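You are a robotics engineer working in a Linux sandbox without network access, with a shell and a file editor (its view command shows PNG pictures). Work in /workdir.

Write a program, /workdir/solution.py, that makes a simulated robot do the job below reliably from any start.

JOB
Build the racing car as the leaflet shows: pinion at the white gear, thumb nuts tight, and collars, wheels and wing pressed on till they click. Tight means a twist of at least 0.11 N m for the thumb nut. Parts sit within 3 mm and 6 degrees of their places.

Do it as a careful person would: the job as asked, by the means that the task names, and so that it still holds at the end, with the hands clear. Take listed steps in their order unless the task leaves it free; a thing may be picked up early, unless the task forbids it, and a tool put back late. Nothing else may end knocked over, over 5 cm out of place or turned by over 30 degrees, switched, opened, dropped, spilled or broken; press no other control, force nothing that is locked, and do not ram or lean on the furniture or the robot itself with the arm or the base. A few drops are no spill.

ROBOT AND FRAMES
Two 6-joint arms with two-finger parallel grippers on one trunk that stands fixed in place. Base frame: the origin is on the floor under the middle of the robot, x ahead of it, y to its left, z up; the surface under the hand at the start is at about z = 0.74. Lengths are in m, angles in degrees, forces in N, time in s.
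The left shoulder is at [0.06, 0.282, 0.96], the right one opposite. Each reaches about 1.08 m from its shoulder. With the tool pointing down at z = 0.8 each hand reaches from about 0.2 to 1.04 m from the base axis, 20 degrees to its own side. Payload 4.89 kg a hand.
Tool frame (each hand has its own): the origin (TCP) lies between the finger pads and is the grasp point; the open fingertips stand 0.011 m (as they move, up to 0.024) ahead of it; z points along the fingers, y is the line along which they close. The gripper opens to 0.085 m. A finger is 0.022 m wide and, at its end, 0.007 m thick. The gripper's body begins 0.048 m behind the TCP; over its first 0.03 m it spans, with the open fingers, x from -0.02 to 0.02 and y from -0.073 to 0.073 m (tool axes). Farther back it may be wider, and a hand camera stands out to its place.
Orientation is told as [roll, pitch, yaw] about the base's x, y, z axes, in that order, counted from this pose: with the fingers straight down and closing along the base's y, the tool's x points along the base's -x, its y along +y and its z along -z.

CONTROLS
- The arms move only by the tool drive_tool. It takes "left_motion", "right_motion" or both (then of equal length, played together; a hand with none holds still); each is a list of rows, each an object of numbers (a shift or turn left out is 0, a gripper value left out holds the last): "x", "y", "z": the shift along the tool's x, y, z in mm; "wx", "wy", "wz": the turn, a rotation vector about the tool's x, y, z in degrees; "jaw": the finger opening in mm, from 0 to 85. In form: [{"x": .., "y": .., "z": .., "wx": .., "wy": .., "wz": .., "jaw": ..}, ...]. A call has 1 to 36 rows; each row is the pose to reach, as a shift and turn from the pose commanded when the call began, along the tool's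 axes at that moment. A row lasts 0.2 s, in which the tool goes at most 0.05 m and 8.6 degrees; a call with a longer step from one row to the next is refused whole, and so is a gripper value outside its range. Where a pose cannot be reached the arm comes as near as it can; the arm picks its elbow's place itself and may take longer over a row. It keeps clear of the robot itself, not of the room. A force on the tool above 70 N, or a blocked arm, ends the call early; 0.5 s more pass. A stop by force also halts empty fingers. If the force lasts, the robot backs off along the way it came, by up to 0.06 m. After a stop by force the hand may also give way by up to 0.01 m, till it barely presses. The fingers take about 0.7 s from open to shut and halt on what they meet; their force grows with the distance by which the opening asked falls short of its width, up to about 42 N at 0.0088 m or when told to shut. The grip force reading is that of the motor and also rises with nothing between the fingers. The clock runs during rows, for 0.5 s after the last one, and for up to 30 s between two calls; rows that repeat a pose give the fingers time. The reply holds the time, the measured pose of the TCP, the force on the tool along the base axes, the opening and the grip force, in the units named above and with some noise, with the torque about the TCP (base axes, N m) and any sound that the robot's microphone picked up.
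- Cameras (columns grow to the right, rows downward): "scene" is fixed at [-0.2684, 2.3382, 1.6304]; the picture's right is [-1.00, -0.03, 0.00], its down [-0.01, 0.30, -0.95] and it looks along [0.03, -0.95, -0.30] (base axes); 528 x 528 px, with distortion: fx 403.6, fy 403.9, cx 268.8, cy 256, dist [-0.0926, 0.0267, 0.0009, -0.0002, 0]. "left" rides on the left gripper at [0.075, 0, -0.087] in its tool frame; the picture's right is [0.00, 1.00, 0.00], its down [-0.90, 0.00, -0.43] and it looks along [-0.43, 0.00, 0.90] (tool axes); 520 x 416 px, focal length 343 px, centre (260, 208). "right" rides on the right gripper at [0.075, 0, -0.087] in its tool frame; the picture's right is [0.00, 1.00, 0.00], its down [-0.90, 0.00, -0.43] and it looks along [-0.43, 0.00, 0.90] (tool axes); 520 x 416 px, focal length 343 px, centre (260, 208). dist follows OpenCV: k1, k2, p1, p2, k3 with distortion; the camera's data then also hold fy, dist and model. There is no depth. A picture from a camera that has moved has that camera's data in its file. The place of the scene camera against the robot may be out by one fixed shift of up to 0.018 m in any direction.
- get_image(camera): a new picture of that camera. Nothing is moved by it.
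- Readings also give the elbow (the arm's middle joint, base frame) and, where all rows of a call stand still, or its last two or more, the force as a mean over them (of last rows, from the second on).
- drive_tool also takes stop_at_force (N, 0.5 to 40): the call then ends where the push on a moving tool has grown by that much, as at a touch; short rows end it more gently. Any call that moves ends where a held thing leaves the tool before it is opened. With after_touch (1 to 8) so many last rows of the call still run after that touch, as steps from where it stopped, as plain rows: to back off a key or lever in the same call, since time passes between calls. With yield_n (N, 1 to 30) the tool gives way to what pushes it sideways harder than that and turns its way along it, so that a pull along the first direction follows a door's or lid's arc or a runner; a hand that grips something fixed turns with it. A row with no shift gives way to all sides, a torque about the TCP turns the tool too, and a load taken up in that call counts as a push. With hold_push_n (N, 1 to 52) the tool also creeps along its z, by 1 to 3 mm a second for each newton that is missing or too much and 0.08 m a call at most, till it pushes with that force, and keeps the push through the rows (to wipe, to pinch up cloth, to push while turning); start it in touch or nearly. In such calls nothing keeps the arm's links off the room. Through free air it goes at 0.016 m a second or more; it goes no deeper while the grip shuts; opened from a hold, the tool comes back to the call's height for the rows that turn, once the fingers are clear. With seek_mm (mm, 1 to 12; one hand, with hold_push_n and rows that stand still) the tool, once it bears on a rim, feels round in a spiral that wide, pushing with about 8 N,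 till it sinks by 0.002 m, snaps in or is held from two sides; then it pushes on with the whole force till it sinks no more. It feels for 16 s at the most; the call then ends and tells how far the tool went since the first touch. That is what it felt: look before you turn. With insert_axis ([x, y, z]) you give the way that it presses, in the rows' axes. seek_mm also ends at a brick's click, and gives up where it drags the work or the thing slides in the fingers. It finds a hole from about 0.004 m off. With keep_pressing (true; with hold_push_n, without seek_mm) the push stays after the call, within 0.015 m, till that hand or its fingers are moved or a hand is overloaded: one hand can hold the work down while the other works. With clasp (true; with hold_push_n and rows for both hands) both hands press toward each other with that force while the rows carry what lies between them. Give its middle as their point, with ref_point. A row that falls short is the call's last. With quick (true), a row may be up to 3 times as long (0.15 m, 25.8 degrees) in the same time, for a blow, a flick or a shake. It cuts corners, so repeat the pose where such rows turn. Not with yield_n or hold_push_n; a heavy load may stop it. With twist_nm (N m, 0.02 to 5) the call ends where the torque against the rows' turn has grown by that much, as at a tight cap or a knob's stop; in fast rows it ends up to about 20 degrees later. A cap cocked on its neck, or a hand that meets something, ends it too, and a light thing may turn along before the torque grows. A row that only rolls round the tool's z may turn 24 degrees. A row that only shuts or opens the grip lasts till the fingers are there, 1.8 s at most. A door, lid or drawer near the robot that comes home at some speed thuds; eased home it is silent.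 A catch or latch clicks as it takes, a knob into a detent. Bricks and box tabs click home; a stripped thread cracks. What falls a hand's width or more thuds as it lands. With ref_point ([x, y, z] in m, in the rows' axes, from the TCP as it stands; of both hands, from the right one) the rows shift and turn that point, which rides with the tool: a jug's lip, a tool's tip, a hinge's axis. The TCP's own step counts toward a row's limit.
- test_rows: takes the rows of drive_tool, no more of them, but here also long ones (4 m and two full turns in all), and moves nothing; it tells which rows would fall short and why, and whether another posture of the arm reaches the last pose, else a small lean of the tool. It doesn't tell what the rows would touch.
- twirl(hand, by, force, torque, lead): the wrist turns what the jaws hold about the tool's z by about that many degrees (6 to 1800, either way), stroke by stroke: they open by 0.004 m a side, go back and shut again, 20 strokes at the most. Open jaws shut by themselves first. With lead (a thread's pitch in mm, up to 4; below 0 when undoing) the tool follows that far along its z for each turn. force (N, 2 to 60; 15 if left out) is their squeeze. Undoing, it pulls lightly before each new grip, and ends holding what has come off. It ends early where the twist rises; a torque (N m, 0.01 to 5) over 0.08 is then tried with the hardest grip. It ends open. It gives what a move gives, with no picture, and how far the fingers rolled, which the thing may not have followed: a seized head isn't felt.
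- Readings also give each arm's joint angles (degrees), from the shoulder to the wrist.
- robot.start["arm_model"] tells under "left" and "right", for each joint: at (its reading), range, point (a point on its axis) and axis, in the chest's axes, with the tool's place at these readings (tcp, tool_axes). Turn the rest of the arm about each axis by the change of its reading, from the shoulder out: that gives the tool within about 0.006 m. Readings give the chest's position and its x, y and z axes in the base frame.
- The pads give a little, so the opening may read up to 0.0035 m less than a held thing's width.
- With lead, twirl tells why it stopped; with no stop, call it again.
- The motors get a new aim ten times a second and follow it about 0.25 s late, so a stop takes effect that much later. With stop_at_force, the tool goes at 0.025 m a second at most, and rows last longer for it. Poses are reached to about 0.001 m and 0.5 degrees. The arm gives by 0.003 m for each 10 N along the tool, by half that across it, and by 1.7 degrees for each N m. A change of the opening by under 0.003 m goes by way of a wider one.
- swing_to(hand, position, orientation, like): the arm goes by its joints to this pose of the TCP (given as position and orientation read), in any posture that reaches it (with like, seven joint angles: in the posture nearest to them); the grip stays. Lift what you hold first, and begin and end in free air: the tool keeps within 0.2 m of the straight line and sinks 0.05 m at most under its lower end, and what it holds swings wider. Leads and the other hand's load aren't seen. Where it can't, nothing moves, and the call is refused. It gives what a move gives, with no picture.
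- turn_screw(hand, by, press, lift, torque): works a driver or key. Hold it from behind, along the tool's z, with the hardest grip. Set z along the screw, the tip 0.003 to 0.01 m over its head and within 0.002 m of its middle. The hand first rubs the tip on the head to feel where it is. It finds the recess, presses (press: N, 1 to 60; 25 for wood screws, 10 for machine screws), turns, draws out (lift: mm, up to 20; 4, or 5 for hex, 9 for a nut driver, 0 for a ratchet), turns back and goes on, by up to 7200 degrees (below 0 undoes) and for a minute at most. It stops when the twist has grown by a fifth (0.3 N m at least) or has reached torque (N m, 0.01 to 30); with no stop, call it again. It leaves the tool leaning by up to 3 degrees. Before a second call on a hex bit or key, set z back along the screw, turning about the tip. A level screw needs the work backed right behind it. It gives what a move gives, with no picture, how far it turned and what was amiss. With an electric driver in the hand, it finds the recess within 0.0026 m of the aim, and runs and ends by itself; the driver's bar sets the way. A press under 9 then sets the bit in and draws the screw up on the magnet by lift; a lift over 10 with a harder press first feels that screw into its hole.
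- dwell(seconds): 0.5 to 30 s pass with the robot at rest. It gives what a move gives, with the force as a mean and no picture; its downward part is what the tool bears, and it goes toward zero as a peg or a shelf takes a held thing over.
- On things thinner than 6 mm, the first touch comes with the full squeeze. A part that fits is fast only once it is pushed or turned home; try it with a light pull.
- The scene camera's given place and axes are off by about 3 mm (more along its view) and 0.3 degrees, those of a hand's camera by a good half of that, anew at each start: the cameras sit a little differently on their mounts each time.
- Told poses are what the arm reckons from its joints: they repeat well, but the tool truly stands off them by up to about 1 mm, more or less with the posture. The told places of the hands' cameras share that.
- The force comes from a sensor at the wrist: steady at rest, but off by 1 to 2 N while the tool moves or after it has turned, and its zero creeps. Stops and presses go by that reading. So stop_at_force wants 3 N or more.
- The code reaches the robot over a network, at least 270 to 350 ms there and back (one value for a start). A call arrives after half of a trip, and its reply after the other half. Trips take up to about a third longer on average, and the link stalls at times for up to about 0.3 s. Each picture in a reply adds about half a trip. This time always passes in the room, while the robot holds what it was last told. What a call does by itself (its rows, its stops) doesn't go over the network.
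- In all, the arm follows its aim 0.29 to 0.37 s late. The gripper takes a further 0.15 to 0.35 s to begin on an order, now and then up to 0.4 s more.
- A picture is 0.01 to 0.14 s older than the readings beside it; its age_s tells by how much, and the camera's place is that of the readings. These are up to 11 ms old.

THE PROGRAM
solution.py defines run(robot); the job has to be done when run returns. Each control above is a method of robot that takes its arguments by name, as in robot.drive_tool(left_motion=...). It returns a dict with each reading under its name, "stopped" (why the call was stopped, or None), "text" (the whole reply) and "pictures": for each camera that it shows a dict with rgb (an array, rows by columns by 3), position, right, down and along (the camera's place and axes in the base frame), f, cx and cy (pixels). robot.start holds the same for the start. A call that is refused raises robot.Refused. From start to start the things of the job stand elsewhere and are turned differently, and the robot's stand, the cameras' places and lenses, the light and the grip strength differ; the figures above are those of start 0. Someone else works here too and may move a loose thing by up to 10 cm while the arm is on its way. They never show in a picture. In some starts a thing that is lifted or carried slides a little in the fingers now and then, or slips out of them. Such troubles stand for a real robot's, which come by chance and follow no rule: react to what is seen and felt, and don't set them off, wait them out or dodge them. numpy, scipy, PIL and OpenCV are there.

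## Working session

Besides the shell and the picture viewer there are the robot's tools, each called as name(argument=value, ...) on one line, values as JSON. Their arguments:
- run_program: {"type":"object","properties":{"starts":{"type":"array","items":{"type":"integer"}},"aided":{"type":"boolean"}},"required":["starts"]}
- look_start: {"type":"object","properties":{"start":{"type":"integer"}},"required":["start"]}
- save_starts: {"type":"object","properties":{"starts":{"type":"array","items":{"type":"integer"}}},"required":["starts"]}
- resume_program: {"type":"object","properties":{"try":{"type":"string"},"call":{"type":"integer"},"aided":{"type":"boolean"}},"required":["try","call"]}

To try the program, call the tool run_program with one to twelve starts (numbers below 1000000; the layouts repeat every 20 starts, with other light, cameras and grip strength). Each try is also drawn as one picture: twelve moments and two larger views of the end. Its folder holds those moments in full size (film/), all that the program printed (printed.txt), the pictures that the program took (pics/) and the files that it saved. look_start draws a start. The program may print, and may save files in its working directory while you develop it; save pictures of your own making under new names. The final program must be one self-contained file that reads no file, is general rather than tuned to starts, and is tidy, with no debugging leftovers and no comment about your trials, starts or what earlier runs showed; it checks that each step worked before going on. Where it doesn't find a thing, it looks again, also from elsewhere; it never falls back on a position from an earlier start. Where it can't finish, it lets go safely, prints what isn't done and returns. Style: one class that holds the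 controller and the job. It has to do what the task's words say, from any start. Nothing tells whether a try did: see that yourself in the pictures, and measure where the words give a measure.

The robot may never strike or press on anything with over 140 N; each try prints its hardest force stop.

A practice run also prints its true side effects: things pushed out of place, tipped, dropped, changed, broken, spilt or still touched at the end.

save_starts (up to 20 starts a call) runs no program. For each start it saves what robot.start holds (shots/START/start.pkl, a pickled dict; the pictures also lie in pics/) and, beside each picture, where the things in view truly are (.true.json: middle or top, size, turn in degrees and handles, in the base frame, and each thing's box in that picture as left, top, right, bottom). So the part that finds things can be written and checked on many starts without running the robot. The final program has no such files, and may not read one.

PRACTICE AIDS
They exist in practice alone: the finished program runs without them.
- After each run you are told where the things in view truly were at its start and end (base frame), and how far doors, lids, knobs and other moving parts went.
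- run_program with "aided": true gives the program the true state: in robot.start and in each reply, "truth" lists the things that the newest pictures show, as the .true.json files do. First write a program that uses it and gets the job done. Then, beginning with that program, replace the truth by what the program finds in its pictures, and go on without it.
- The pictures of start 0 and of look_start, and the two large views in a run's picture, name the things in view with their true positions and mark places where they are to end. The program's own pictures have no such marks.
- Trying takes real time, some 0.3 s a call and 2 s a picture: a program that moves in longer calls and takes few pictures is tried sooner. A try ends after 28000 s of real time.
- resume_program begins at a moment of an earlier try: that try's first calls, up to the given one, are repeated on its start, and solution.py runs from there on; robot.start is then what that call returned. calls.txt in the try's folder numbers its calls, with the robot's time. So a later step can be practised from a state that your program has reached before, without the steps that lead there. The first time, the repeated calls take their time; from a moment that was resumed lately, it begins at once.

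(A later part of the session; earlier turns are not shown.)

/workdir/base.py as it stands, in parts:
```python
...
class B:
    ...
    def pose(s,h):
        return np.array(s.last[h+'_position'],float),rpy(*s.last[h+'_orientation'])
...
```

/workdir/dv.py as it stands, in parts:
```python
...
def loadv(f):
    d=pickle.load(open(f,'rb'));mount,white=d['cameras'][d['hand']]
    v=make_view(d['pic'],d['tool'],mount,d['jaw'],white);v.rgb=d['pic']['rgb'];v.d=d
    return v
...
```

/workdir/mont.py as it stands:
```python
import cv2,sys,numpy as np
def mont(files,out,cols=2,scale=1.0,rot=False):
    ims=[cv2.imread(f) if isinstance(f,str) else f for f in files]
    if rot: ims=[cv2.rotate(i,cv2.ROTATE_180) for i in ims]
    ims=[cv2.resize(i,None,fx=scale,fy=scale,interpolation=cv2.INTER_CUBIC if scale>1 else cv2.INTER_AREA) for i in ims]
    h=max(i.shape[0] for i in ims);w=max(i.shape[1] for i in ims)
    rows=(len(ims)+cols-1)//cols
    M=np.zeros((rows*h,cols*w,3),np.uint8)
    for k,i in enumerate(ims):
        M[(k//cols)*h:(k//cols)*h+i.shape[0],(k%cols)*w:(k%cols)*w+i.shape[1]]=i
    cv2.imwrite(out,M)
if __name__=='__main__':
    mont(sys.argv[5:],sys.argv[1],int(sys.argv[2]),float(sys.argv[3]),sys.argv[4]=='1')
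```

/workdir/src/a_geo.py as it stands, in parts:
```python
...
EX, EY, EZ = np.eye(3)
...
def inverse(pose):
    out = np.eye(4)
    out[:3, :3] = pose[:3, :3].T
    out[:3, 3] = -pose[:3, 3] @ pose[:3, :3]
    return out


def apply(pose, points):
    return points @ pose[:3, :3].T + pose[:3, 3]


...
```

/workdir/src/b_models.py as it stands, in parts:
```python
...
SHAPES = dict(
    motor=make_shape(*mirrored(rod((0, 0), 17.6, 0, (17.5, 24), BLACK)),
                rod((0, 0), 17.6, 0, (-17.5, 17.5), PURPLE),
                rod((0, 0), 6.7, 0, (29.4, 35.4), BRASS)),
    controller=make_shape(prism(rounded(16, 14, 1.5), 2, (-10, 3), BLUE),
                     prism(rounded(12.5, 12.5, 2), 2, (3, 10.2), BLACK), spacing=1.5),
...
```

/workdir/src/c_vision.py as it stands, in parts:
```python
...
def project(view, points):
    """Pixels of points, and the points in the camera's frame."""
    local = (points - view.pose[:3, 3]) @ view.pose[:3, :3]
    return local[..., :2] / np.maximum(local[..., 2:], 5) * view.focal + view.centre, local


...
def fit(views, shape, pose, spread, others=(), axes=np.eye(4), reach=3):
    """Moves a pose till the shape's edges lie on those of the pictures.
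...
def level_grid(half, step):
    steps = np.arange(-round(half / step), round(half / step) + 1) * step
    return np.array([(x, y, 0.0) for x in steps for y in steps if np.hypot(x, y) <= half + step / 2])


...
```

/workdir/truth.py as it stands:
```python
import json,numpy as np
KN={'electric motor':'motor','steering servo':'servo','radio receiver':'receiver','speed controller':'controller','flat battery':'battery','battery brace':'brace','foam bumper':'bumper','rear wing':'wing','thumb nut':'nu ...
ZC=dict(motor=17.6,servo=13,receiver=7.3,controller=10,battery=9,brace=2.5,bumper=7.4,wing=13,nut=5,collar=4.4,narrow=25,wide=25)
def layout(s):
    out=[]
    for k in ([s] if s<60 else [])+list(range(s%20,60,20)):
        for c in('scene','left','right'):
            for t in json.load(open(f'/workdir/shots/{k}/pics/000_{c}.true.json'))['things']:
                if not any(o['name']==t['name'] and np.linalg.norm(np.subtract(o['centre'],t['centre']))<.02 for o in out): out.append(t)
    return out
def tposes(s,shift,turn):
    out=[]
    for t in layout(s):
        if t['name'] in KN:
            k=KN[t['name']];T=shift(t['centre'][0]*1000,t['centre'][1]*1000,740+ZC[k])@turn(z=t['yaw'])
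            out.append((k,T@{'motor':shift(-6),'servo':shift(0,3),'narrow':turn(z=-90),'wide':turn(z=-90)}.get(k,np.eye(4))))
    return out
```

```bash
cd /workdir && cat src/c_vision.py
```

```text
# ---------------------------------------------------------------- pictures

# Each colour, against the bench's own: log red/green, log blue/green, the range of its
# saturation (as a factor on these two), its spread, and the range of its log brightness.
PALETTE = np.array([
    (-0.03, 0.10, 0.3, 1.6, 0.13, -4.0, -0.75),  # BLACK
    (0.00, 0.07, 0.3, 1.5, 0.09, -1.7, -0.35),   # GREY
    (-0.03, 0.06, 0.0, 1.8, 0.10, -0.7, 1.0),    # WHITE
    (1.20, -0.14, 0.5, 1.3, 0.16, -1.3, 0.7),    # RED
    (0.66, -0.92, 0.5, 1.6, 0.20, -1.3, 0.6),    # ORANGE
    (0.13, -0.54, 0.5, 1.5, 0.11, -1.3, 0.7),    # BRASS
    (0.12, -1.55, 0.5, 1.6, 0.20, -1.5, 0.2),    # YELLOW
    (-0.65, -0.19, 0.5, 1.8, 0.13, -1.3, 0.5),   # GREEN
    (-0.80, 0.30, 0.7, 1.8, 0.12, -1.1, 0.6),    # CYAN
    (-0.55, 0.47, 0.6, 1.7, 0.11, -1.3, 0.3),    # BLUE
    (0.52, 0.92, 0.5, 1.3, 0.17, -1.2, 0.6),     # PURPLE
    (-0.02, 0.02, -1.5, 1.5, 0.06, -0.4, 0.5),   # BENCH
    (-0.31, 0.17, 0.7, 1.3, 0.06, -0.7, 0.4),    # BLUE_MAT
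    (-0.38, -0.10, 0.7, 1.3, 0.06, -0.6, 0.4),   # GREEN_MAT
], np.float32)
DIRECTIONS = 8


def likeness(tints, colours):
    """How well, from 0 to 1, tints (log red/green, log blue/green, log brightness) suit colours."""
    a, b, value = np.moveaxis(tints, -1, 0)
    to_a, to_b, pale, vivid, spread, dark, bright = np.moveaxis(PALETTE[colours], -1, 0)
    saturation = np.clip((a * to_a + b * to_b) / (to_a ** 2 + to_b ** 2), pale, vivid)
    off_hue = ((a - saturation * to_a) ** 2 + (b - saturation * to_b) ** 2) / spread ** 2
    return np.exp(-0.5 * (off_hue + ((value - np.clip(value, dark, bright)) / 0.15) ** 2))


def bench_white(pictures):
    """The bench's colour for one camera: the common tint that has the blue mat's beside it."""
    pixels = np.vstack([cv2.blur(picture["rgb"], (3, 3))[:250:2, ::2].reshape(-1, 3) for picture in pictures]) + 1.0
    a, b = np.log(pixels[:, ::2] / pixels[:, 1:2]).T
    counts = cv2.GaussianBlur(np.histogram2d(a, b, 100, [(-1, 1)] * 2)[0], (0, 0), 2.5) + 1
    both = counts * np.roll(counts, (20, -11), (0, 1))
    bench_a, bench_b = np.array(np.unravel_index(both.argmax(), both.shape)) * 0.02 - 0.99
    bench = pixels[np.hypot(a - bench_a, b - bench_b) < 0.08]
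    return np.median(bench[bench[:, 1] >= 0.6 * np.percentile(bench[:, 1], 85)], 0).astype(np.float32)


def make_view(picture, tool, mount, jaw, white):
    """A hand camera's picture with its pose, its tints and the pixels that the gripper leaves free."""
    tone = cv2.GaussianBlur(picture["rgb"].astype(np.float32), (0, 0), 0.6) / white
    logs = np.log(np.where(picture["rgb"] > 243, tone.max(2, keepdims=True), tone) + 0.04)
    view = SimpleNamespace(pose=tool @ mount, focal=picture["f"], tone=tone,
                           centre=np.array([picture["cx"], picture["cy"]]) - 0.5,
                           tints=np.dstack([logs[..., ::2] - logs[..., 1:2], logs.max(2)]),
                           free=np.zeros(tone.shape[:2], np.uint8), maps=None)
    view.free[3:-3, 3:-3] = 1
    for solid in gripper_shape(round(jaw)).solids[:6]:
        outline = cv2.convexHull(project(view, apply(tool, solid))[0].round().astype(np.int32))
        cv2.fillConvexPoly(view.free, outline, 0)
        cv2.polylines(view.free, [outline], True, 0, 6)
    return view


def project(view, points):
    """Pixels of points, and the points in the camera's frame."""
    local = (points - view.pose[:3, 3]) @ view.pose[:3, :3]
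    return local[..., :2] / np.maximum(local[..., 2:], 5) * view.focal + view.centre, local


def ground(view, pixels, height):
    """Where the rays of these pixels meet a level."""
    rays = np.insert((pixels - view.centre) / view.focal, 2, 1, axis=-1) @ view.pose[:3, :3].T
    return view.pose[:3, 3] + rays * (height - view.pose[2, 3]) / np.minimum(rays[..., 2:], -0.05)


def pixel_index(view, pixels):
    rows, columns = view.free.shape
    return (np.clip(pixels[..., 1] + 0.5, 0, rows - 1).astype(np.int32),
            np.clip(pixels[..., 0] + 0.5, 0, columns - 1).astype(np.int32))


def in_sight(view, points, others):
    """Which points lie in the picture, behind neither the gripper nor other (shape, pose) pairs."""
    seen = view.free[pixel_index(view, project(view, points)[0])] > 0
    eye = view.pose[:3, 3]
    rays = (points - eye) / np.linalg.norm(points - eye, axis=1, keepdims=True)
    for shape, pose in others:
        towards = pose[:3, 3] - eye
        near = np.flatnonzero(seen & (towards @ towards - (rays @ towards) ** 2 < (shape.radius + 1) ** 2))
        if len(near):
            back = inverse(pose)
            seen[near] = ~hides(shape, apply(back, points[near] - 1.5 * rays[near]), apply(back, eye), 0.6)
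    return seen


def visible_edges(view, shape, pose, others):
    """Indices of the edge samples in sight, which are outline, and their share of all that face the eye."""
    index, outline = edges_seen(shape, apply(inverse(pose), view.pose[:3, 3]), 1500)
    seen = in_sight(view, apply(pose, shape.edge[index]), others)
    return index[seen], outline[seen], seen.sum() / max(len(seen), 1)


def edge_normals(view, local, along):
    normals = np.cross(local, along @ view.pose[:3, :3])[:, :2]
    return normals / (np.linalg.norm(normals, axis=1, keepdims=True) + 1e-9)


def match_edges(view, shape, pose, index, reach):
    """Looks across each model edge for the picture's edge.

    Gives the offsets in pixels, their weights, and how the offsets change as the points move.
    """
    pixels, local = project(view, apply(pose, shape.edge[index]))
    normals = edge_normals(view, local, shape.edge_along[index] @ pose[:3, :3].T)
    steps = np.arange(-reach - 1, reach + 1.01, 0.5)
    across = pixels[:, None] + steps[:, None] * normals[:, None]
    profile = sum(cv2.remap(view.tone, (across + side * normals[:, None, ::-1] * [1, -1]).astype(np.float32),
                            None, cv2.INTER_CUBIC, borderMode=cv2.BORDER_REPLICATE) for side in (-1, 0, 1)) / 3
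    slope = np.linalg.norm(profile[:, 2:] - profile[:, :-2], axis=2)
    before, peak, after = slope[:, :-2], slope[:, 1:-1], slope[:, 2:]
    offsets = steps[2:-2] + np.clip(0.25 * (before - after) / np.minimum(before - 2 * peak + after, -1e-6), -1, 1)
    weights = ((peak > before) & (peak >= after)) * peak ** 2 / (peak ** 2 + 0.07 ** 2)
    best = np.arange(len(index)), np.argmax(weights * np.sqrt(peak) * np.exp(-(offsets / reach) ** 2), 1)
    change = np.c_[normals, -np.sum(normals * local[:, :2], 1) / local[:, 2]] * view.focal / local[:, 2:]
    return offsets[best], weights[best], change @ view.pose[:3, :3].T


def fit(views, shape, pose, spread, others=(), axes=np.eye(4), reach=3):
    """Moves a pose till the shape's edges lie on those of the pictures.

    The spread tells how far it may shift along, and turn about, each of the axes.
    """
    stiffness = 1 / (np.array(spread, float) + 1e-4) ** 2
    frame, moved = axes[:3, :3], np.zeros(6)
    for stage, search in enumerate((reach, reach, max(reach // 2, 2), 2, 2, 1.5, 1.5)):
        if stage in (0, 3):
            sights = [(view, visible_edges(view, shape, pose, others)[0]) for view in views]
        normal, gradient = np.diag(stiffness), -stiffness * moved
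        for view, index in sights:
            if len(index) > 8:
                offsets, weights, change = match_edges(view, shape, pose, index, search)
                weights = weights / (1 + (offsets / (0.4 * search)) ** 2) ** 2 * min(1, 60 / len(index))
                levers = np.radians(np.cross(shape.edge[index] @ pose[:3, :3].T, change))
                jacobian = np.c_[change @ frame, levers @ frame]
                normal = normal + jacobian.T @ (jacobian * weights[:, None])
                gradient = gradient + jacobian.T @ (weights * offsets)
        step = np.linalg.solve(normal, gradient)
        moved += step
        pose = shift(*(pose[:3, 3] + frame @ step[:3])) @ turn(*(frame @ step[3:])) @ shift(*-pose[:3, 3]) @ pose
    return pose


def agreement(view, shape, pose, others=()):
    """How well, from 0 to 1, a picture shows the shape's edges and colours there, and the share in sight."""
    index, outline, share = visible_edges(view, shape, pose, others)
    skin = skin_seen(shape, apply(inverse(pose), view.pose[:3, 3]), 400)
    skin = skin[in_sight(view, apply(pose, shape.skin[skin]), others)]
    if len(index) < 12 or len(skin) < 8:
        return 0.0, 0.0
    offsets, weights, _ = match_edges(view, shape, pose, index, 2)
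    slack = 0.8 + 0.4 * view.focal / np.linalg.norm(pose[:3, 3] - view.pose[:3, 3])
    edges = np.average(weights * np.exp(-(offsets / slack) ** 2), weights=np.where(outline, 1, 0.4))
    colours = shape.skin_colour[skin]
    like = likeness(view.tints[pixel_index(view, project(view, apply(pose, shape.skin[skin]))[0])], colours)
    return edges * np.average(like, weights=np.bincount(colours)[colours] ** -0.5), share


def verdict(views, shape, pose, others=()):
    """The agreement over all pictures, with more say for those that show much of it from near."""
    scores, says = [0.0], [0.05]
    for view in views:
        score, share = agreement(view, shape, pose, others)
        scores.append(score)
        says.append(share ** 2 * 450 / np.linalg.norm(pose[:3, 3] - view.pose[:3, 3]))
    return np.average(scores, weights=says)


def find_mount(pictures):
    """The camera's true pose on the gripper, from where its pictures show the open fingers."""
    blend = {**pictures[0], "rgb": np.mean([picture["rgb"] for picture in pictures], 0)}
    view = make_view(blend, np.eye(4), CAMERA, OPEN, np.float32(170))
    view.free[:] = 1
    view.free[378:] = view.free[318:, :108] = view.free[318:, -108:] = 0
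    index, outline, _ = visible_edges(view, OPEN_FINGERS, np.eye(4), ())
    rim_only = SimpleNamespace(**{**vars(OPEN_FINGERS), "edge_sharp": False})
    index = index[outline]
    local = project(view, rim_only.edge[index])[1]
    normals = edge_normals(view, local, rim_only.edge_along[index])
    outward = (rim_only.side_a + rim_only.side_b)[index] @ CAMERA[:3, :3]
    normals *= np.sign(np.sum(np.cross(local, rim_only.edge_along[index] @ CAMERA[:3, :3]) * outward, 1))[:, None]
    trials = np.mgrid[-4.5:4.6:0.5, -4.5:4.6:0.5, -9:9.1].reshape(3, -1).T @ CAMERA[:3, :3].T
    pixels = project(view, rim_only.edge[index] + trials[:, None])[0]
    outside, inside = (cv2.remap(view.tints[..., 2], (pixels + side * normals).astype(np.float32), None,
                                 cv2.INTER_LINEAR) for side in (1.5, -1.5))
    rough = shift(*trials[np.mean(outside - inside, 1).argmax()])
    return inverse(fit([view], rim_only, rough, (2, 2, 2, 0.15, 0.15, 0.15))) @ CAMERA


def cue_maps(view):
    """One map for each colour, then one for each direction of edges."""
    if view.maps is None:
        maps = [cv2.GaussianBlur(likeness(view.tints, colour), (0, 0), 1.0) for colour in range(ANY)]
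        by_column, by_row = (cv2.Sobel(view.tone, -1, *order) / 8 for order in ((1, 0), (0, 1)))
        for angle in np.arange(DIRECTIONS) * np.pi / DIRECTIONS:
            cos, sin = np.float32([np.cos(angle), np.sin(angle)])
            slope = np.maximum(np.linalg.norm(cos * by_column + sin * by_row, axis=2)
                               - np.linalg.norm(cos * by_row - sin * by_column, axis=2), 0)
            maps.append(cv2.GaussianBlur(slope / (slope + 0.1), (0, 0), 1.0) * 1.4)
        view.maps = np.where(view.free > 0, np.minimum(maps, 1) * 255, 90).astype(np.uint8)
    return view.maps


def sweep(view, shape, pose, shifts):
    """The best of many shifts of one pose by the picture's cue maps, as (score, pose)."""
    eye, maps = apply(inverse(pose), view.pose[:3, 3]), cue_maps(view)
    (index, outline), skin = edges_seen(shape, eye, 160), skin_seen(shape, eye, 120)
    if not len(index) or not len(skin):
        return 0.0, pose
    edge, colours = apply(pose, shape.edge[index]), shape.skin_colour[skin]
    normals = edge_normals(view, project(view, edge)[1], shape.edge_along[index] @ pose[:3, :3].T)
    directions = ANY + np.round(heading(normals.T) / 180 * DIRECTIONS).astype(int) % DIRECTIONS
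    scores = 1.0
    for points, layers, weights in ((edge, directions, np.where(outline, 1, 0.4)),
                                    (apply(pose, shape.skin[skin]), colours, np.bincount(colours)[colours] ** -0.5)):
        rows, columns = pixel_index(view, project(view, points + shifts[:, None])[0])
        scores = scores * (maps[layers, rows, columns] @ weights) / (255 * weights.sum())
    return scores.max(), shift(*shifts[scores.argmax()]) @ pose


def level_grid(half, step):
    steps = np.arange(-round(half / step), round(half / step) + 1) * step
    return np.array([(x, y, 0.0) for x in steps for y in steps if np.hypot(x, y) <= half + step / 2])


def blobs(view, colour, height, others):
    """Patches of a colour that no known thing explains, as (place on that level, area)."""
    maps = cue_maps(view)
    if colour == WHITE:
        print_marks = cv2.morphologyEx(view.tints[..., 2], cv2.MORPH_BLACKHAT, np.ones((7, 7)))
        paper = cv2.medianBlur(np.maximum(maps[WHITE], maps[BENCH]), 11) > 150
        patches = cv2.GaussianBlur(np.float32((print_marks > 0.1) & paper), (0, 0), 4) > 0.17
    else:
        patches = (maps[colour] > 90) & (maps[colour] > maps[BENCH:ANY].max(0))
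    patches = cv2.morphologyEx(patches * view.free, cv2.MORPH_CLOSE, np.ones((3, 3)))
    for shape, pose in others:
        for solid in shape.solids:
            pixels = np.clip(project(view, apply(pose, solid))[0], -20000, 20000)
            outline = cv2.convexHull(pixels.round().astype(np.int32))
            cv2.fillConvexPoly(patches, outline, 0)
            cv2.polylines(patches, [outline], True, 0, 3)
    patches = cv2.morphologyEx(patches, cv2.MORPH_OPEN, np.ones((5, 5) if colour <= WHITE else (2, 2)))
    _, _, stats, middles = cv2.connectedComponentsWithStats(patches)
    places = ground(view, middles[1:], height)
    return zip(places, stats[1:, cv2.CC_STAT_AREA] * (project(view, places)[1][:, 2] / view.focal) ** 2)


def on_bench(place):
    return 230 < place[0] < 1070 and -800 < place[1] < 600


def find_car(views):
    """The best pose of the chassis and its score; the search starts from the orange motor cradle."""
    best, tried = (0.0, None), []
    seeds = [(area, place, view) for view in views for place, area in blobs(view, ORANGE, PLATE_Z + 6, ())
             if 700 < area < 4500 and on_bench(place)]
    for _, place, view in sorted(seeds, key=lambda seed: abs(seed[0] - 1900)):
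        if sum(np.linalg.norm(place - other) < 40 for other in tried) >= 2:
            continue
        tried.append(place)
        rough = [sweep(view, CHASSIS, shift(*place) @ turn(z=yaw) @ shift(0, -80, -6), level_grid(20, 4))
                 for yaw in range(0, 360, 5)]
        pose = max(rough, key=first)[1]
        pose = max((sweep(view, CHASSIS, pose @ turn(z=yaw), level_grid(4.5, 1.5)) for yaw in range(-2, 3)), key=first)[1]
        for reach in (5, 3):
            pose = fit(views, CHASSIS, pose, (5, 5, 0.3, 0, 0, 2), reach=reach)
        best = max(best, (verdict(views, CHASSIS, pose), pose), key=first)
    return best


def first(pair):
    return pair[0]


def poses_near(views, view, shape, rests, place, others):
    """The likeliest poses, with their scores, of a shape that rests on the bench near a place in one view."""
    step = max(2.2 * np.linalg.norm(place - view.pose[:3, 3]) / view.focal, 0.04 * shape.radius)
    swing = min(np.degrees(1.6 * step / shape.radius), 15)
    grid = level_grid(min(0.5 * shape.radius + 6, 24), step)
    rough = [(*sweep(view, shape, shift(*place[:2]) @ turn(z=yaw) @ rest, grid), period)
             for rest, period in rests for yaw in np.arange(0, period or 1, swing)]
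    found = []
    while rough and len(found) < 2 + len(rests):
        score, start, period = max(rough, key=first)
        rough = [other for other in rough if other[0] > 0.7 * score
                 and (gap(other[1], start)[1] > 25 or abs(other[1][2, 3] - start[2, 3]) > 1)]
        pose = fit(views, shape, start, (4, 4, 0, 0, 0, 8 if period else 0), others, reach=4)
        found.append((verdict(views, shape, pose, others), pose))
    return found


def find_parts(views, kind, rests, others, wanted):
    """Poses, with their scores, in which parts of a kind are lying on the bench."""
    found, shape = [], kind.shape
    height = np.mean([rest[2, 3] for rest, _ in rests])
    seeds = [(place, view) for view in views for colour in kind.keys
             for place, area in blobs(view, colour, height, others)
             if kind.area[0] < area < kind.area[1] and on_bench(place) and wanted(place)]
    tried = []
    for place, view in sorted(seeds, key=lambda seed: np.linalg.norm(seed[0] - seed[1].pose[:3, 3])):
        sure = [pose[:3, 3] for score, pose in found if score > 1.5 * kind.least]
        if sum(np.linalg.norm(place - other) < 0.4 * shape.radius + 5 for other in tried + 2 * sure) < 4:
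            tried.append(place)
            found += poses_near(views, view, shape, rests, place, others)
    return [(score, pose) for score, pose in found
            if score > kind.least and not any(overlap(shape, pose, *other) for other in others)]


def axle_hole_contrast(view, shape, pose):
    """How much darker the middle of the wheel's face towards the camera is than all around it."""
    face = np.sign(apply(inverse(pose), view.pose[:3, 3])[0]) * shape.corners[:, 0].max()
    disc = level_grid(11, 1)[:, ::-1] + face * EX
    radius = np.hypot(disc[:, 1], disc[:, 2])
    brightness = view.tints[pixel_index(view, project(view, apply(pose, disc))[0])][:, 2]
    return np.percentile(brightness[radius > 7], 5) - np.percentile(brightness[radius < 3.5], 20)


def facing_right(view, shape, pose):
    """The wheel's pose with its x pointing from the flat face, which has the axle hole, to the dished one."""
    from_flat_side = apply(inverse(pose), view.pose[:3, 3])[0] < 0
    return pose if from_flat_side == (axle_hole_contrast(view, shape, pose) > 0.2) else pose @ turn(z=180)


def find_in_hand(view, shape, tool, in_hand):
    """The pose of a held part in the tool's frame; it may have slid or turned between the pads."""
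    expected = tool @ in_hand
    steady = fit([view], shape, expected, (1, 0.4, 0.4, 0.3, 1, 0.5), axes=tool, reach=4)
    slides = level_grid(12, 1)[:, [0, 2, 1]] @ tool[:3, :3].T
    pivot = tool @ shift(*in_hand[:3, 3])
    rough = max((sweep(view, shape, pivot @ turn(y=angle) @ inverse(pivot) @ expected, slides)
                 for angle in range(-24, 25, 3)), key=first)[1]
    slid = fit([view], shape, rough, (2, 0.4, 2, 0.3, 4, 0.5), axes=tool, reach=4)
    has_slid = agreement(view, shape, slid)[0] > 1.1 * agreement(view, shape, steady)[0] + 0.02
    return inverse(tool) @ (slid if has_slid else steady)


def overlap(shape, pose, other_shape, other_pose):
    return (gap(pose, other_pose)[0] < shape.radius + other_shape.radius
            and np.mean(distance(other_shape, apply(inverse(other_pose) @ pose, 0.9 * shape.skin)) < 0) > 0.03)
```

```bash
cd /workdir && cat src/d_plan.py; cat dev_base.py dv.py ed.py mk.sh
```

```text
# ---------------------------------------------------------------- the leaflet's steps

DOWN = turn(y=180)


def pinch(width, beyond, headings=(0, 180), centre=(0, 0, 0), rolls=(0,), cost=0.0, aside=(), proper=True):
    """Ways to grip across one width of a part, as (cost, width, proper, tool pose in the part's frame).

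    The fingers close along the part's y, turned by a heading about its z and by a roll about its x.
    They lean about that line, and their tips reach beyond the centre by one of the given lengths.
    Grips aside of the centre or askew aren't proper: they only bring a part to a better spot.
    """
    variants = [(0, 0)] + [(along, 0) for along in aside] + [(0, -10), (0, 10)] * bool(aside)
    return [(cost + rank + 0.12 * abs(lean) + 0.06 * abs(roll - rolls[0]) + 0.08 * abs(along) + 0.2 * abs(askew),
             width, proper and not (along or askew),
             shift(*centre) @ turn(x=roll) @ shift(*turn(z=yaw % 180)[:3, 0] * along) @ turn(z=yaw) @ turn(x=askew)
             @ DOWN @ turn(y=lean) @ shift(z=depth - tip_depth(width)))
            for yaw in headings for roll in rolls for rank, depth in enumerate(beyond) for along, askew in variants
            for lean in (*range(-180, 180, 15), -8, 8, -22, 22, -38, 38, -52, 52)]


def by_corners(width, angle, beyond):
    return pinch(width, beyond, (angle, -angle, 180 + angle, 180 - angle), cost=4, aside=(-9, -6, 6, 9), proper=False)


def make_kind(name, keys, area, least, period, grips, tumbles=(), round_about=None, chock=0):
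    """A kind of part: how it may lie on the bench, how to find it there, and how to grip it.

    It is sought by patches of its key colours with an area in the given range, and has to reach
    the least score.  Upright, it looks the same again after a turn by the period (0: by any turn).
    """
    shape, symmetries = SHAPES[name], [np.eye(4)]
    if round_about is not None:
        symmetries = [turn(*(round_about * angle)) for angle in range(0, 360, 15)]
    elif period == 180:
        symmetries.append(turn(z=180))
    rests = [(shift(z=TABLE_Z - lowest(shape, pose)) @ pose, period) for pose, period in [(np.eye(4), period), *tumbles]]
    if chock:
        rests.insert(0, (shift(z=chock) @ rests[0][0], period))
    costs, widths, proper, poses = map(np.array, zip(*grips))
    return SimpleNamespace(name=name, shape=shape, keys=keys, area=area, least=least, rests=rests,
                           is_wheel=bool(chock), symmetries=np.array(symmetries),
                           grips=poses, grip_costs=costs, grip_widths=widths, proper=proper)


ACROSS, ALL_ROUND = (90, 270), range(0, 360, 30)
ON_SIDES = [(turn(x=90), 360), (turn(x=-90), 360), (turn(y=90), 360), (turn(y=-90), 360)]
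ON_RIM, ON_END, ON_TOP = [(turn(x=90), 180)], [(turn(y=-90), 0)], [(turn(x=180), 360)]
WHEEL_GRIPS = [grip for yaw, cost in ((0, 0), (180, 2))
               for grip in pinch(44, (8,), (yaw,), rolls=(0, -15, 15, -30, 30), cost=cost)]
KINDS = {kind.name: kind for kind in (
    make_kind("motor", [PURPLE], (300, 2500), 0.22, 360, pinch(35.5, (3.5,), rolls=(7,), aside=(-15, 15)), ON_END, EX),
    make_kind("wing", [RED], (1200, 5500), 0.27, 360,
              pinch(32, (6,), centre=(0, -0.7, 6), rolls=(0, 14), aside=(-40, -20, 20, 40))),
    make_kind("brace", [RED], (700, 3500), 0.33, 180, pinch(16, (1.2, -0.4, -1.8, -3.2), aside=(-45, -25, 25, 45))),
    make_kind("receiver", [GREEN], (80, 1100), 0.25, 360,
              pinch(20, (2, 0, -2), aside=(-14, -7, 7, 14))
              + pinch(26, (2, 0, -2), ACROSS, cost=0.5, aside=(-12, -6, 6, 12)) + by_corners(31.5, 52, (2,)), ON_SIDES),
    make_kind("controller", [BLUE], (80, 1600), 0.2, 180,
              pinch(28, (3.5, 1.5, 0), aside=(-18, -12, -6, 6, 12, 18))
              + pinch(32, (3.5, 1.5, 0), ACROSS, cost=0.2, aside=(-16, -11, -6, 6, 11, 16))
              + by_corners(41.5, 49, (4,)), ON_SIDES[::2]),
    make_kind("collar", [CYAN], (30, 400), 0.26, 0, pinch(14, (2.6, 1, -0.4, -1.6), ALL_ROUND), ON_RIM, EZ),
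    make_kind("nut", [BRASS], (60, 500), 0.3, 0, pinch(17, (2.6, 1, -0.4, -1.6), ALL_ROUND), ON_RIM, EZ),
    make_kind("wide", [BLACK], (600, 3200), 0.33, 180, WHEEL_GRIPS, ON_END, EX, chock=3),
    make_kind("narrow", [BLACK], (500, 2500), 0.33, 180, WHEEL_GRIPS, ON_END, EX, chock=3),
    make_kind("servo", [RED, GREY], (40, 1300), 0.2, 360, pinch(36, (3, 0), ACROSS, aside=(-10, 10)), ON_SIDES),
    make_kind("bumper", [GREY], (1000, 4500), 0.33, 180, pinch(28, (4, 2, 0), aside=(-34, -18, 18, 34))),
    make_kind("battery", [WHITE], (250, 6000), 0.33, 180, pinch(47, (2, 0), centre=(-33, 0, 0), aside=(-10, 33))),
)}


def make_step(name, seat, entry, fastening=None, way=-EZ):
    """A part's seat in the car's frame, the way it goes on, and how far from the seat it first engages."""
    facing = turn(z=180) if way[0] > 0 else np.eye(4)
    return SimpleNamespace(kind=KINDS[name], seat=shift(*seat) @ facing, entry=entry, fastening=fastening, way=way)


STEPS = [
    make_step("motor", (0, 80, 19.2), 10),
    make_step("controller", (20.8, -24, 10), 4),
    make_step("receiver", (-20.8, -24, 7.3), 4),
    make_step("servo", (0, -60, 13), 6.3),
    make_step("battery", (0, 26, 9), 5.2),
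    make_step("brace", (0, 26, 20.5), 15),
    *[make_step("nut", (55 * side, 26, 28), 10, "screw") for side in (1, -1)],
    make_step("bumper", (0, -122, 7.4), 38),
    *[make_step("collar", (22 * side, -122, 20), 22, "click") for side in (1, -1)],
    *[make_step("narrow", (69.5 * side, -91, 15), 14, "click", -side * EX) for side in (1, -1)],
    *[make_step("wide", (65 * side, 105, 15), 14, "click", -side * EX) for side in (1, -1)],
    make_step("wing", (0, 128.2, 54.6), 10, "click"),
]
TIGHT_NM = 0.15


# ---------------------------------------------------------------- reach and clearance

SIDES = {"left": 1, "right": -1}
LONGEST_STRETCH = 803
STEEPEST = 62


def posture(hand, tools):
    """For tool poses: the arm's bearing, the stretch and height of its forearm's end, and the wrist's roll."""
    wrist = tools[..., :3, 3] - 242 * tools[..., :3, 2] - (60, 420 * SIDES[hand], 960)
    offset = np.arcsin(np.minimum(134 / np.hypot(wrist[..., 0], wrist[..., 1]), 1))
    bearing = np.arctan2(wrist[..., 1], wrist[..., 0]) + SIDES[hand] * offset
    ahead = np.stack([np.cos(bearing), np.sin(bearing), 0 * bearing], -1)
    link = np.cross(tools[..., :3, 2], np.cross(EZ, ahead))
    link /= np.linalg.norm(link, axis=-1, keepdims=True) + 1e-9
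    end = wrist - 100 * link
    roll = np.arctan2(-np.sum(tools[..., :3, 1] * link, -1), -np.sum(tools[..., :3, 0] * link, -1))
    return SimpleNamespace(bearing=np.degrees(bearing), stretch=np.hypot(np.sum(end * ahead, -1), end[..., 2]),
                           height=end[..., 2] + 960, roll=np.degrees(roll))


def slant(tools):
    return np.degrees(np.arccos(np.clip(-tools[..., 2, 2], -1, 1)))


def effort(hand, tools, steepest=STEEPEST):
    """How awkward tool poses are for an arm; infinite where it can't take them, or not clear of the bench."""
    arm = posture(hand, tools)
    able = ((arm.stretch > 170) & (arm.stretch < LONGEST_STRETCH) & (np.abs(arm.roll) < 168)
            & (arm.height > TABLE_Z + 115) & (slant(tools) < steepest) & (SIDES[hand] * tools[..., 1, 3] > -230))
    return np.where(able, arm.stretch / 200 + np.maximum(arm.stretch - 760, 0) / 25
                    + np.maximum(260 - arm.stretch, 0) / 40 + (arm.roll / 130) ** 2 + 0.05 * slant(tools), np.inf)


def within_reach(hand, tool):
    """The tool pose, drawn in towards the shoulder as far as needed."""
    for _ in range(3):
        arm = posture(hand, tool)
        tool = shift(*turn(z=arm.bearing)[:3, 0] * min(0, LONGEST_STRETCH + 6 - arm.stretch)) @ tool
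    return tool


def glide(hand, waypoints, step):
    """Poses through the waypoints, for which the wrist never rolls through the end of its range."""
    knots = []
    for tool in waypoints:
        lean = np.cross(-EZ, tool[:3, 2])
        lean *= slant(tool) / (np.linalg.norm(lean) + 1e-9)
        arm = posture(hand, tool)
        yaw = heading((turn(*-lean) @ tool @ DOWN)[:3, 0])
        knots.append(np.r_[tool[:3, 3], lean[:2], yaw + 360 * round((arm.bearing + arm.roll - yaw) / 360)])
    path = []
    for a, b in zip(knots, knots[1:]):
        count = int(np.ceil(max(np.linalg.norm((b - a)[:3]) / step, np.linalg.norm((b - a)[3:]) / 7) - 0.01))
        path += [shift(*at[:3]) @ turn(*at[3:5]) @ turn(z=at[5]) @ DOWN for at in np.linspace(a, b, count + 1)[1:]]
    return [pose for a, b in zip([waypoints[0]] + path, path) for pose in between(a, b, step + 1, 7.8)]


def clearance(shape, pose, others):
    """The least distance from a shape to other (shape, pose) pairs, up to 30."""
    least, back = 30.0, inverse(pose)
    for other, other_pose in others:
        if gap(pose, other_pose)[0] < min(shape.radius, 170) + other.radius + 30:
            points = apply(back @ other_pose, other.points)
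            points = points[np.all((points > shape.corners.min(0) - least) & (points < shape.corners.max(0) + least), 1)]
            if len(points):
                least = min(least, distance(shape, points).min())
    return least


def room_for(loads, tool, others):
    """The clearance of (shape, pose in the tool's frame) pairs with the tool at this pose."""
    return min(clearance(shape, tool @ pose, others) for shape, pose in loads)


def finger_room(tool, jaws, others):
    """The gripper's clearance at each of these openings, also a little way back; negative if it is in the bench."""
    shapes = [gripper_shape(round(jaw)) for jaw in jaws]
    if lowest(shapes[0], tool) < TABLE_Z + 1:
        return -1.0
    room = 30.0
    for shape, back in [(shapes[0], 0), (shapes[1], 0), (shapes[1], 20), (shapes[1], 45)]:
        room = min(room, clearance(shape, tool @ shift(z=-back), others))
        if room < 0:
            break
    return room


def plan_grip(kind, pose, goals, others, steepest=STEEPEST, relay=False, present=None):
    """The easiest way to take a part where it lies and set it at one of the goals, or None.

    A grip in line with the present (hand, tool) is preferred.
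    """
    options = []
    picks = pose @ kind.symmetries[:, None] @ kind.grips
    places = np.array(goals)[:, None] @ kind.grips
    for hand in HANDS:
        costs = effort(hand, picks) + kind.grip_costs + np.where(kind.proper | relay, 0, np.inf)
        costs[1:] += 0.5
        if present and present[0] == hand:
            costs -= 1.5 * (np.sum(picks[..., :3, :3] * present[1][:3, :3], (2, 3)) > 2.98)
        setting = effort(hand, places, steepest)
        costs, easiest = costs + setting.min(0), setting.argmin(0)
        options += [(costs[symmetry, grip], hand, symmetry, grip, easiest[grip])
                    for symmetry, grip in zip(*np.nonzero(np.isfinite(costs)))]
    best, rooms = None, {}

    def room(tool, jaws):
        key = (jaws, *tool[:3].round(2).ravel())
        if key not in rooms:
            rooms[key] = finger_room(tool, jaws, others)
        return rooms[key]

    for cost, hand, symmetry, grip, goal in sorted(options):
        if best and cost >= best.cost:
            break
        width, tool = kind.grip_widths[grip], picks[symmetry, grip]
        if room(places[goal, grip], (width, width + 5)) < 0.3:
            continue
        for spare, penalty in ((14, 0), (6, 1.5)):
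            free = room(tool, (width, width + spare))
            total = cost + penalty + 0.6 * max(0, 5 - free)
            if free > 0.8 and (not best or total < best.cost):
                best = SimpleNamespace(cost=total, hand=hand, tool=tool, width=width, opening=width + spare,
                                       shape=kind.shape, in_hand=inverse(kind.grips[grip]), goal=goals[goal],
                                       relay=relay)
    if best:
        best.way_out = way_out(loads_of(best), best.tool, others)
    return best if best and best.way_out else None


def loads_of(grip):
    return [(gripper_shape(round(grip.width)), np.eye(4)), (grip.shape, grip.in_hand)]


def way_out(loads, tool, others):
    """Tool poses that draw the loads out from under whatever overhangs them and then lift them, or None."""
    def room(x, y, z):
        return room_for(loads, shift(x, y, z) @ tool, others)

    needed = min(room(0, 0, 2), 1.3) - 0.3
    ways, visited = [(0, [(0, 0, 2)])], {(0, 0)}
    while ways:
        cost, way = heapq.heappop(ways)
        x, y, z = way[-1]
        if all(room(x, y, z + rise) > (3 if x or y else needed) for rise in range(6, 60, 7)):
            return [shift(*at) @ tool for at in way + [(x, y, z + rise) for rise in range(4, 21, 4)]]
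        for dx, dy in itertools.product((-4, 0, 4), repeat=2):
            if (x + dx, y + dy) not in visited and len(way) < 22:
                visited.add((x + dx, y + dy))
                free, at = max((room(*at), at) for at in ((x + dx, y + dy, z + dz) for dz in (0, 2, 4)))
                if free > needed:
                    heapq.heappush(ways, (cost + np.hypot(dx, dy) * (1 + 4 / max(free, 0.5)), way + [at]))
    return None


def plan_route(hand, here, goal, loads, others, step):
    """Tool poses up, over and down to the goal that keep the loads clear of the car and the leaflet."""
    routes = []
    for pull, rise in itertools.product((0, 60, 150), (0, 15, 30, 50, 80)):
        ends = []
        for tool in (here, goal):
            low = min(lowest(shape, tool @ pose) for shape, pose in loads)
            ends.append(within_reach(hand, shift(z=max(0, TABLE_Z + 60 + rise - low)) @ tool))
        nearer = [shift(x=-np.clip(end[0, 3] - 500, 0, pull)) @ end for end in ends]
        needed = min(12, *(room_for(loads, shift(z=150) @ tool, others) - 1 for tool in (here, goal)))
        spare = min(room_for(loads, tool, others) for tool in [ends[0], *glide(hand, [ends[0], *nearer, ends[1]], 20)])
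        routes.append((spare, glide(hand, [here, ends[0], *nearer, ends[1], goal], step) + [goal]))
        if spare > needed:
            break
    return max(routes, key=first)[1]


VIEWPOINTS = np.array([turn(z=yaw) @ DOWN @ turn(y=lean) @ CAMERA
                       for yaw in range(0, 360, 20) for lean in (-30, -15, 0, 15, 45)])


def plan_look(place, reach, others, eyes):
    """The easiest (hand, tool pose) whose camera sees a place, from elsewhere than the given eyes."""
    cameras = shift(*place) @ VIEWPOINTS @ shift(z=-reach)
    tools = cameras @ inverse(CAMERA)
    sameness = sum(8 * np.exp(-(np.linalg.norm(cameras[:, :3, 3] - eye, axis=1) / (0.6 * reach)) ** 2) for eye in eyes)
    options = [(cost, hand, index) for hand in HANDS for index, cost in enumerate(effort(hand, tools) + sameness)]
    for cost, hand, index in sorted(options):
        if np.isfinite(cost) and finger_room(tools[index], (OPEN, OPEN), others) > 20:
            return hand, tools[index]
    return None


def free_spots(views, near, radius, others):
    """Places, nearest first, where the pictures show nothing but the blue mat for this far around."""
    disc = level_grid(radius, 4)
    mats = [cv2.medianBlur(cue_maps(view)[BLUE_MAT], 7) for view in views]
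    spots = [np.array([x, y, TABLE_Z]) for x in range(440, 860, 25) for y in range(-500, 501, 25)]
    for spot in sorted(spots, key=lambda spot: np.linalg.norm(spot - near)):
        bare = max(np.mean(mat[pixel_index(view, project(view, spot + disc)[0])] > 100) for view, mat in zip(views, mats))
        if bare > 0.98 and all(np.linalg.norm((apply(pose, shape.points) - spot)[:, :2], axis=1).min() > radius + 15
                               for shape, pose in others):
            yield spot




import pickle, time, traceback
np.set_printoptions(suppress=True, precision=1, linewidth=250, legacy='1.25')
KN={'electric motor':'motor','steering servo':'servo','radio receiver':'receiver','speed controller':'controller','flat battery':'battery','battery brace':'brace','foam bumper':'bumper','rear wing':'wing','thumb nut':'nut','post collar':'collar','narrow foam wheel':'narrow','wide foam wheel':'wide'}
def six(T): return np.r_[T[:3,3],rotation_vector(T)].round(1)
LOG=open('log.txt','w')
def log(*a): print(*a,file=LOG,flush=True)
def spy(name,show):
    f=globals()[name]
    def g(*a,**k):
        r=f(*a,**k);s=show(r,*a,**k)
        if s: log('  ',name,s)
        return r
    globals()[name]=g
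spy('axle_hole_contrast',lambda r,v,sh,P:f'{r:.2f}')
spy('find_in_hand',lambda r,v,sh,T,ih:f'{(r-ih)[:3,3]} {rotation_vector(r@inverse(ih))} {agreement(v,sh,T@r)[0]:.2f}')
class Dev(CarBuilder):
    n=0;truth=None;events=()
    def call(self, control, **a):
        super().call(control, **a); self.n+=1
        h=a.get('hand') or ('left' if 'left_motion' in a else 'right'); l=self.state
        std=('position','orientation','contact_force','moment','gripper_width','grip_force','joint angles','elbow')
        ex={k:(v[:150] if isinstance(v,str) else v) for k,v in l.items() if k not in('pictures','truth','text','time_s','chest position','chest axes','arm_model') and not any(k==x+'_'+b for x in HANDS for b in std) and 'joints allow' not in k and 'mean force' not in k and v is not None}
        if 'as much as was asked' in ex.get('stopped',''): ex['stopped']='touch '+ex['stopped'][11:17]
        if 'left the tool' in ex.get('stopped',''): self.note('DROP')
        o={k:v for k,v in a.items() if 'motion' not in k and k!='hand'}
        log(f"     #{self.n} t={l['time_s']} {control[:5]} {h[0]} {len(a.get(h+'_motion',[]))} {list(o.values()) or ''} p={self.loc(self.tool(h))} F={np.array(l[h+'_contact_force'])} w={self.jaw(h):.1f} {ex or ''}")
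    def loc(self,T): return T[:3,3] if self.car is None else apply(inverse(self.car),T[:3,3])
    def note(self,s): self.events+=(s,);log('  !!',s)
    def photo(self, hand):
        r=self.robot.get_image(camera=hand); self.n+=1; self.truth=r.get('truth')
        pc=r['pictures'][hand]
        pickle.dump(dict(pic=pc,hand=hand,tool=self.tool(hand),jaw=self.jaw(hand),cameras=self.cameras,car=self.car,truth=self.truth,in_hand=self.grip and self.grip.in_hand,
                         chocks=[c[1] for c in self.chocks],parts=[(p.kind.name,p.pose,p.known,p.step and [s is p.step for s in STEPS].index(True)) for p in self.parts]),open(f'v{self.n:03d}.pkl','wb'))
        log(f'     #{self.n} photo {hand}')
        return pc
    def tell(self,part,pose=None):
        pose=part.pose if pose is None else pose
        c=[t for t in self.truth or [] if KN.get(t['name'])==part.kind.name]
        if not c or pose is None: return ''
        t=min(c,key=lambda t:np.linalg.norm(np.array(t['centre'])*1000-pose[:3,3]))
        mid=apply(pose,np.array({'motor':(5.7,0,0),'servo':(0,-3,2.3),'brace':(0,0,3)}.get(part.kind.name,(0,0,0.))))
        return f"true-est {np.array(t['centre'])*1000-mid} yaw {t['yaw']}/{heading(pose[:3,0]):.1f} tilt {t['tilt']}"
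    def take_stock(self):
        r=super().take_stock();log('car',self.car[:3,3],heading(self.car[:3,0]),[(p.kind.name,p.known and self.loc(p.pose)[:2].round().tolist()) for p in self.parts]);return r
    def complete(self,step):
        log('==',step.kind.name);self.events=();r=super().complete(step)
        if self.events or not r: print(step.kind.name,'ok' if r else 'FAILED',' '.join(self.events))
        return r
    def search(self,part,*a):
        r=super().search(part,*a);self.note('search' if r else 'search-failed');log('   found',r and six(inverse(self.car)@part.pose),self.tell(part));return r
    def refine(self,part,view):
        old=part.pose;r=super().refine(part,view)
        log('   refine',r,six(inverse(old)@part.pose),f'{verdict([view],part.kind.shape,part.pose,self.things(part)):.2f}',self.tell(part))
        if not r: self.note('gone')
        return r
    def pick(self,part,g):
        log('   grip',g.hand,f'cost {g.cost:.1f} w {g.width} slant {slant(g.tool):.0f} relay {g.relay} cam {inverse(g.in_hand)[:3,0]}',g.in_hand[:3,3])
        if g.relay: self.note('relay')
        r=super().pick(part,g)
        if not r: self.note('pick-failed')
        return r
    def push_home(self,step,seated,*a):
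        p=SimpleNamespace(kind=step.kind);g=self.grip
        log('   push at',(seated@g.in_hand-self.car@step.seat)[:3,3]@self.car[:3,:3],self.tell(p,self.tool(g.hand)@g.in_hand))
        r=super().push_home(step,seated,*a);log('   pushed',r,'off',(self.tool(g.hand)-seated)[:3,3]@self.car[:3,:3])
        if not r: self.note('jam')
        return r
    def tighten(self,seated):
        r=super().tighten(seated);log('   tight',r,(self.tool(self.grip.hand)-seated)[:3,3])
        if not r: self.note('not-tight')
        return r
    def sits(self,step,part,views):
        r=super().sits(step,part,views)
        shape, others = part.kind.shape, self.things(part)
        car = fit(views, CHASSIS, self.car, (1.5, 1.5, 0.7, 0.1, 0.1, 0.3), self.things()[3:])
        pose = fit(views, shape, car @ step.seat, (2, 2, 1, 3, 3, 3), others, reach=5)
        log('   sits',r,six(inverse(car@step.seat)@pose),f'{verdict(views,shape,pose,others):.2f}',self.tell(part))
        if not r: self.note('not-seated')
        return r
def run(robot):
    try: Dev(robot).build()
    except Exception: print(traceback.format_exc()[-900:])
    log('cpu',time.process_time())
import os
os.environ.setdefault('OMP_NUM_THREADS','1');os.environ.setdefault('OPENBLAS_NUM_THREADS','1')
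import glob,pickle,time,sys
for f in sorted(glob.glob('/workdir/src/[a-y]_*.py')): exec(compile(open(f).read(),f,'exec'))
cv2.setNumThreads(1)
from mont import mont
from truth import KN,ZC,layout
np.set_printoptions(suppress=True,precision=2,linewidth=160)
CARS=[(726,-40),(676,-90),(626,10),(626,-40),(776,-90),(726,10),(726,110),(726,10),(726,-40),(626,-90),(626,-40),(676,-40),(726,10),(626,60),(626,-40),(726,60),(626,-90),(626,60),(676,-40),(676,60)]
def tcar(s): return shift(*CARS[s%20],PLATE_Z)@turn(z=-90)
def dtool(d,h):
    T=np.eye(4);T[:3,:3]=Rotation.from_euler('xyz',d[h+'_orientation'],degrees=True).as_matrix()@np.diag([-1.,1,-1]);T[:3,3]=np.array(d[h+'_position'])*1000;return T
def rundir(s): return f'/workdir/runs/00{7 if s<10 else 8}_start{s}'
def tpose(t):
    k=KN[t['name']];T=shift(t['centre'][0]*1000,t['centre'][1]*1000,740+ZC[k])@turn(z=t['yaw'])
    return k,T@{'motor':shift(-6),'servo':shift(0,3),'narrow':turn(z=-90),'wide':turn(z=-90)}.get(k,np.eye(4))
def tparts(s):
    out=layout(s%20)
    for f in glob.glob(rundir(s%20)+'/p_s0*.pkl'):
        for t in pickle.load(open(f,'rb'))['truth']:
            if not any(o['name']==t['name'] and np.linalg.norm(np.subtract(o['centre'],t['centre']))<.02 for o in out): out.append(t)
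    return [tpose(t) for t in out if t['name'] in KN]
def survey_views(s):
    r=rundir(s);st=pickle.load(open(r+'/start.pkl','rb'));views=[]
    for h in HANDS:
        ps=[(d['pic'],d['rd']) for d in (pickle.load(open(f'{r}/p_s{k}{h}.pkl','rb')) for k in range(3))]+[(st['pictures'][h],st)]
        white=bench_white([p for p,_ in ps]);mount=find_mount([p for p,_ in ps[:3]])
        for p,rd in ps:
            v=make_view(p,dtool(rd,h),mount,85,white);v.rgb=p['rgb'];views.append(v)
    return views
def overlay(v,things,sc=1,others=(),cropto=None,pad=15,gamma=.75,mask=False):
    rgb=getattr(v,'rgb',None)
    if rgb is None: rgb=np.clip(v.tone*170,0,255).astype(np.uint8)
    im=(255*(rgb[:,:,::-1]/255.)**gamma).astype(np.uint8)
    if mask: im[v.free==0,2]=120
    im=cv2.resize(im,None,fx=sc,fy=sc,interpolation=cv2.INTER_CUBIC)
    for sh,T in things:
        i,o,_=visible_edges(v,sh,T,[x for x in list(things)+list(others) if x[1] is not T])
        if not len(i): continue
        off,w,_=match_edges(v,sh,T,i,2);uv=project(v,apply(T,sh.edge[i]))[0]
        for p,oo,ww in zip((uv+.5)*sc-.5,off,w):
            cv2.circle(im,tuple((p*16).astype(int)),10,(0,255,0) if abs(oo)<.8 and ww>.3 else (0,0,255) if ww>.3 else (255,255,0),-1,cv2.LINE_AA,4)
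    if cropto is not None:
        uv=project(v,apply(cropto[1],cropto[0].corners))[0];c=(uv.min(0)+uv.max(0))/2*sc;w=int(min(400,np.ptp(uv,axis=0).max()+2*pad)*sc)
        im=cv2.resize(cv2.getRectSubPix(im,(w,w),(float(np.clip(c[0],0,519*sc)),float(np.clip(c[1],0,415*sc)))),(320,320),interpolation=cv2.INTER_AREA)
    return im
def loadv(f):
    d=pickle.load(open(f,'rb'));mount,white=d['cameras'][d['hand']]
    v=make_view(d['pic'],d['tool'],mount,d['jaw'],white);v.rgb=d['pic']['rgb'];v.d=d
    return v
LEAFLET=LEAFLETS
def thingsof(d,skip=None):
    return [(s,d['car']) for s in (CHASSIS,STAND,LEAFLETS)]+[(SHAPES[k],P) for k,P,kn,st in d['parts'] if kn and k!=skip]
def photos(r,after,n=99):
    import re
    t=open(r+'/log.txt').read();return [f'{r}/v{int(x):03d}.pkl' for x in re.findall(r'#(\d+) photo',t[t.index(after):])][:n]
def sub(f,a,b):
    f='/workdir/src/'+f if not f.startswith('/') else f
    s=open(f).read();assert s.count(a)==1,(f,a,s.count(a));open(f,'w').write(s.replace(a,b))
def between_(f,a,b,new):
    f='/workdir/src/'+f if not f.startswith('/') else f
    s=open(f).read();assert s.count(a)==1,(a,s.count(a));i=s.index(a);j=s.index(b,i+1);open(f,'w').write(s[:i]+new+s[j:])
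#!/bin/sh
cd /workdir; cat src/[a-y]_*.py "$@" > solution.py; python -m py_compile solution.py
```

```bash
cd /workdir && ls runs | tr '\n' ' ' && cat > t8.py <<'E'
from dv import *
ims=[]
def prof(view,shape,pose):
    face=np.sign(apply(inverse(pose),view.pose[:3,3])[0])*shape.corners[:,0].max()
    disc=level_grid(17,.5)[:,::-1]+face*EX
    r=np.hypot(disc[:,1],disc[:,2])
    px=project(view,apply(pose,disc))[0]
    b=cv2.remap(view.tints[...,2],px[None].astype(np.float32),None,cv2.INTER_LINEAR)[0]
    g=np.mgrid[-23:23:.25,-23:23:.25];P=np.dstack([0*g[0]+face,g[1],-g[0]])
    px=project(view,apply(pose,P))[0].astype(np.float32)
    im=cv2.remap(view.rgb[:,:,::-1],px,None,cv2.INTER_CUBIC)
    e=apply(inverse(pose),view.pose[:3,3]);cs=abs(e[0])/np.linalg.norm(e)
    return np.array([np.median(b[(r>=a)&(r<a+2)]) for a in range(0,17,2)]),im,cs
for r,ns in (('010_start6',(40,46,54,60,43,49,57)),):
    for n in ns:
        v=loadv(f'runs/{r}/v{n:03d}.pkl')
        c=[(k,P) for k,P,kn,st in v.d['parts'] if k in('narrow','wide') and P is not None]
        k,P=min(c,key=lambda c:np.linalg.norm(c[1][:3,3]-v.d['tool'][:3,3]))
        P=fit([v],SHAPES[k],P,(4,4,0,0,0,8),reach=5)
        p,im,cs=prof(v,SHAPES[k],P);print(r,n,k,p,round(cs,2));ims.append(im)
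cv2.imwrite('o.png',np.hstack(ims))
E
python t8.py; python - <<'E'
import pickle
d=pickle.load(open('/workdir/runs/009_start0/v194.pkl','rb'));print(d.keys())
E
```

```text
002_start0 003_start0 004_start0 007_start0 007_start1 007_start2 007_start3 007_start4 007_start5 007_start6 007_start7 007_start8 007_start9 008_start10 008_start11 008_start12 008_start13 008_start14 008_start15 008_start16 008_start17 008_start18 008_start19 009_start0 010_start0 010_start16 010_start6 010_start8 011_start0 010_start6 40 narrow [-0.69 -0.69 -0.71 -0.75 -0.79 -0.81 -0.79 -0.72 -0.6 ] 0.42
010_start6 46 narrow [-0.65 -0.67 -0.68 -0.72 -0.77 -0.82 -0.82 -0.67 -0.55] 0.41
010_start6 54 narrow [-0.63 -0.63 -0.66 -0.72 -0.78 -0.81 -0.8  -0.66 -0.55] 0.43
010_start6 60 narrow [-0.67 -0.66 -0.67 -0.7  -0.74 -0.74 -0.75 -0.65 -0.53] 0.42
010_start6 43 narrow [-0.64 -0.68 -0.59 -0.54 -0.53 -0.54 -0.54 -0.54 -0.6 ] 0.4
010_start6 49 narrow [-0.51 -0.49 -0.57 -0.58 -0.58 -0.58 -0.58 -0.58 -0.66] 0.4
010_start6 57 narrow [-0.54 -0.66 -0.65 -0.61 -0.61 -0.62 -0.62 -0.62 -0.69] 0.4
dict_keys(['pic', 'hand', 'tool', 'jaw', 'cameras', 'car', 'truth', 'parts'])
```

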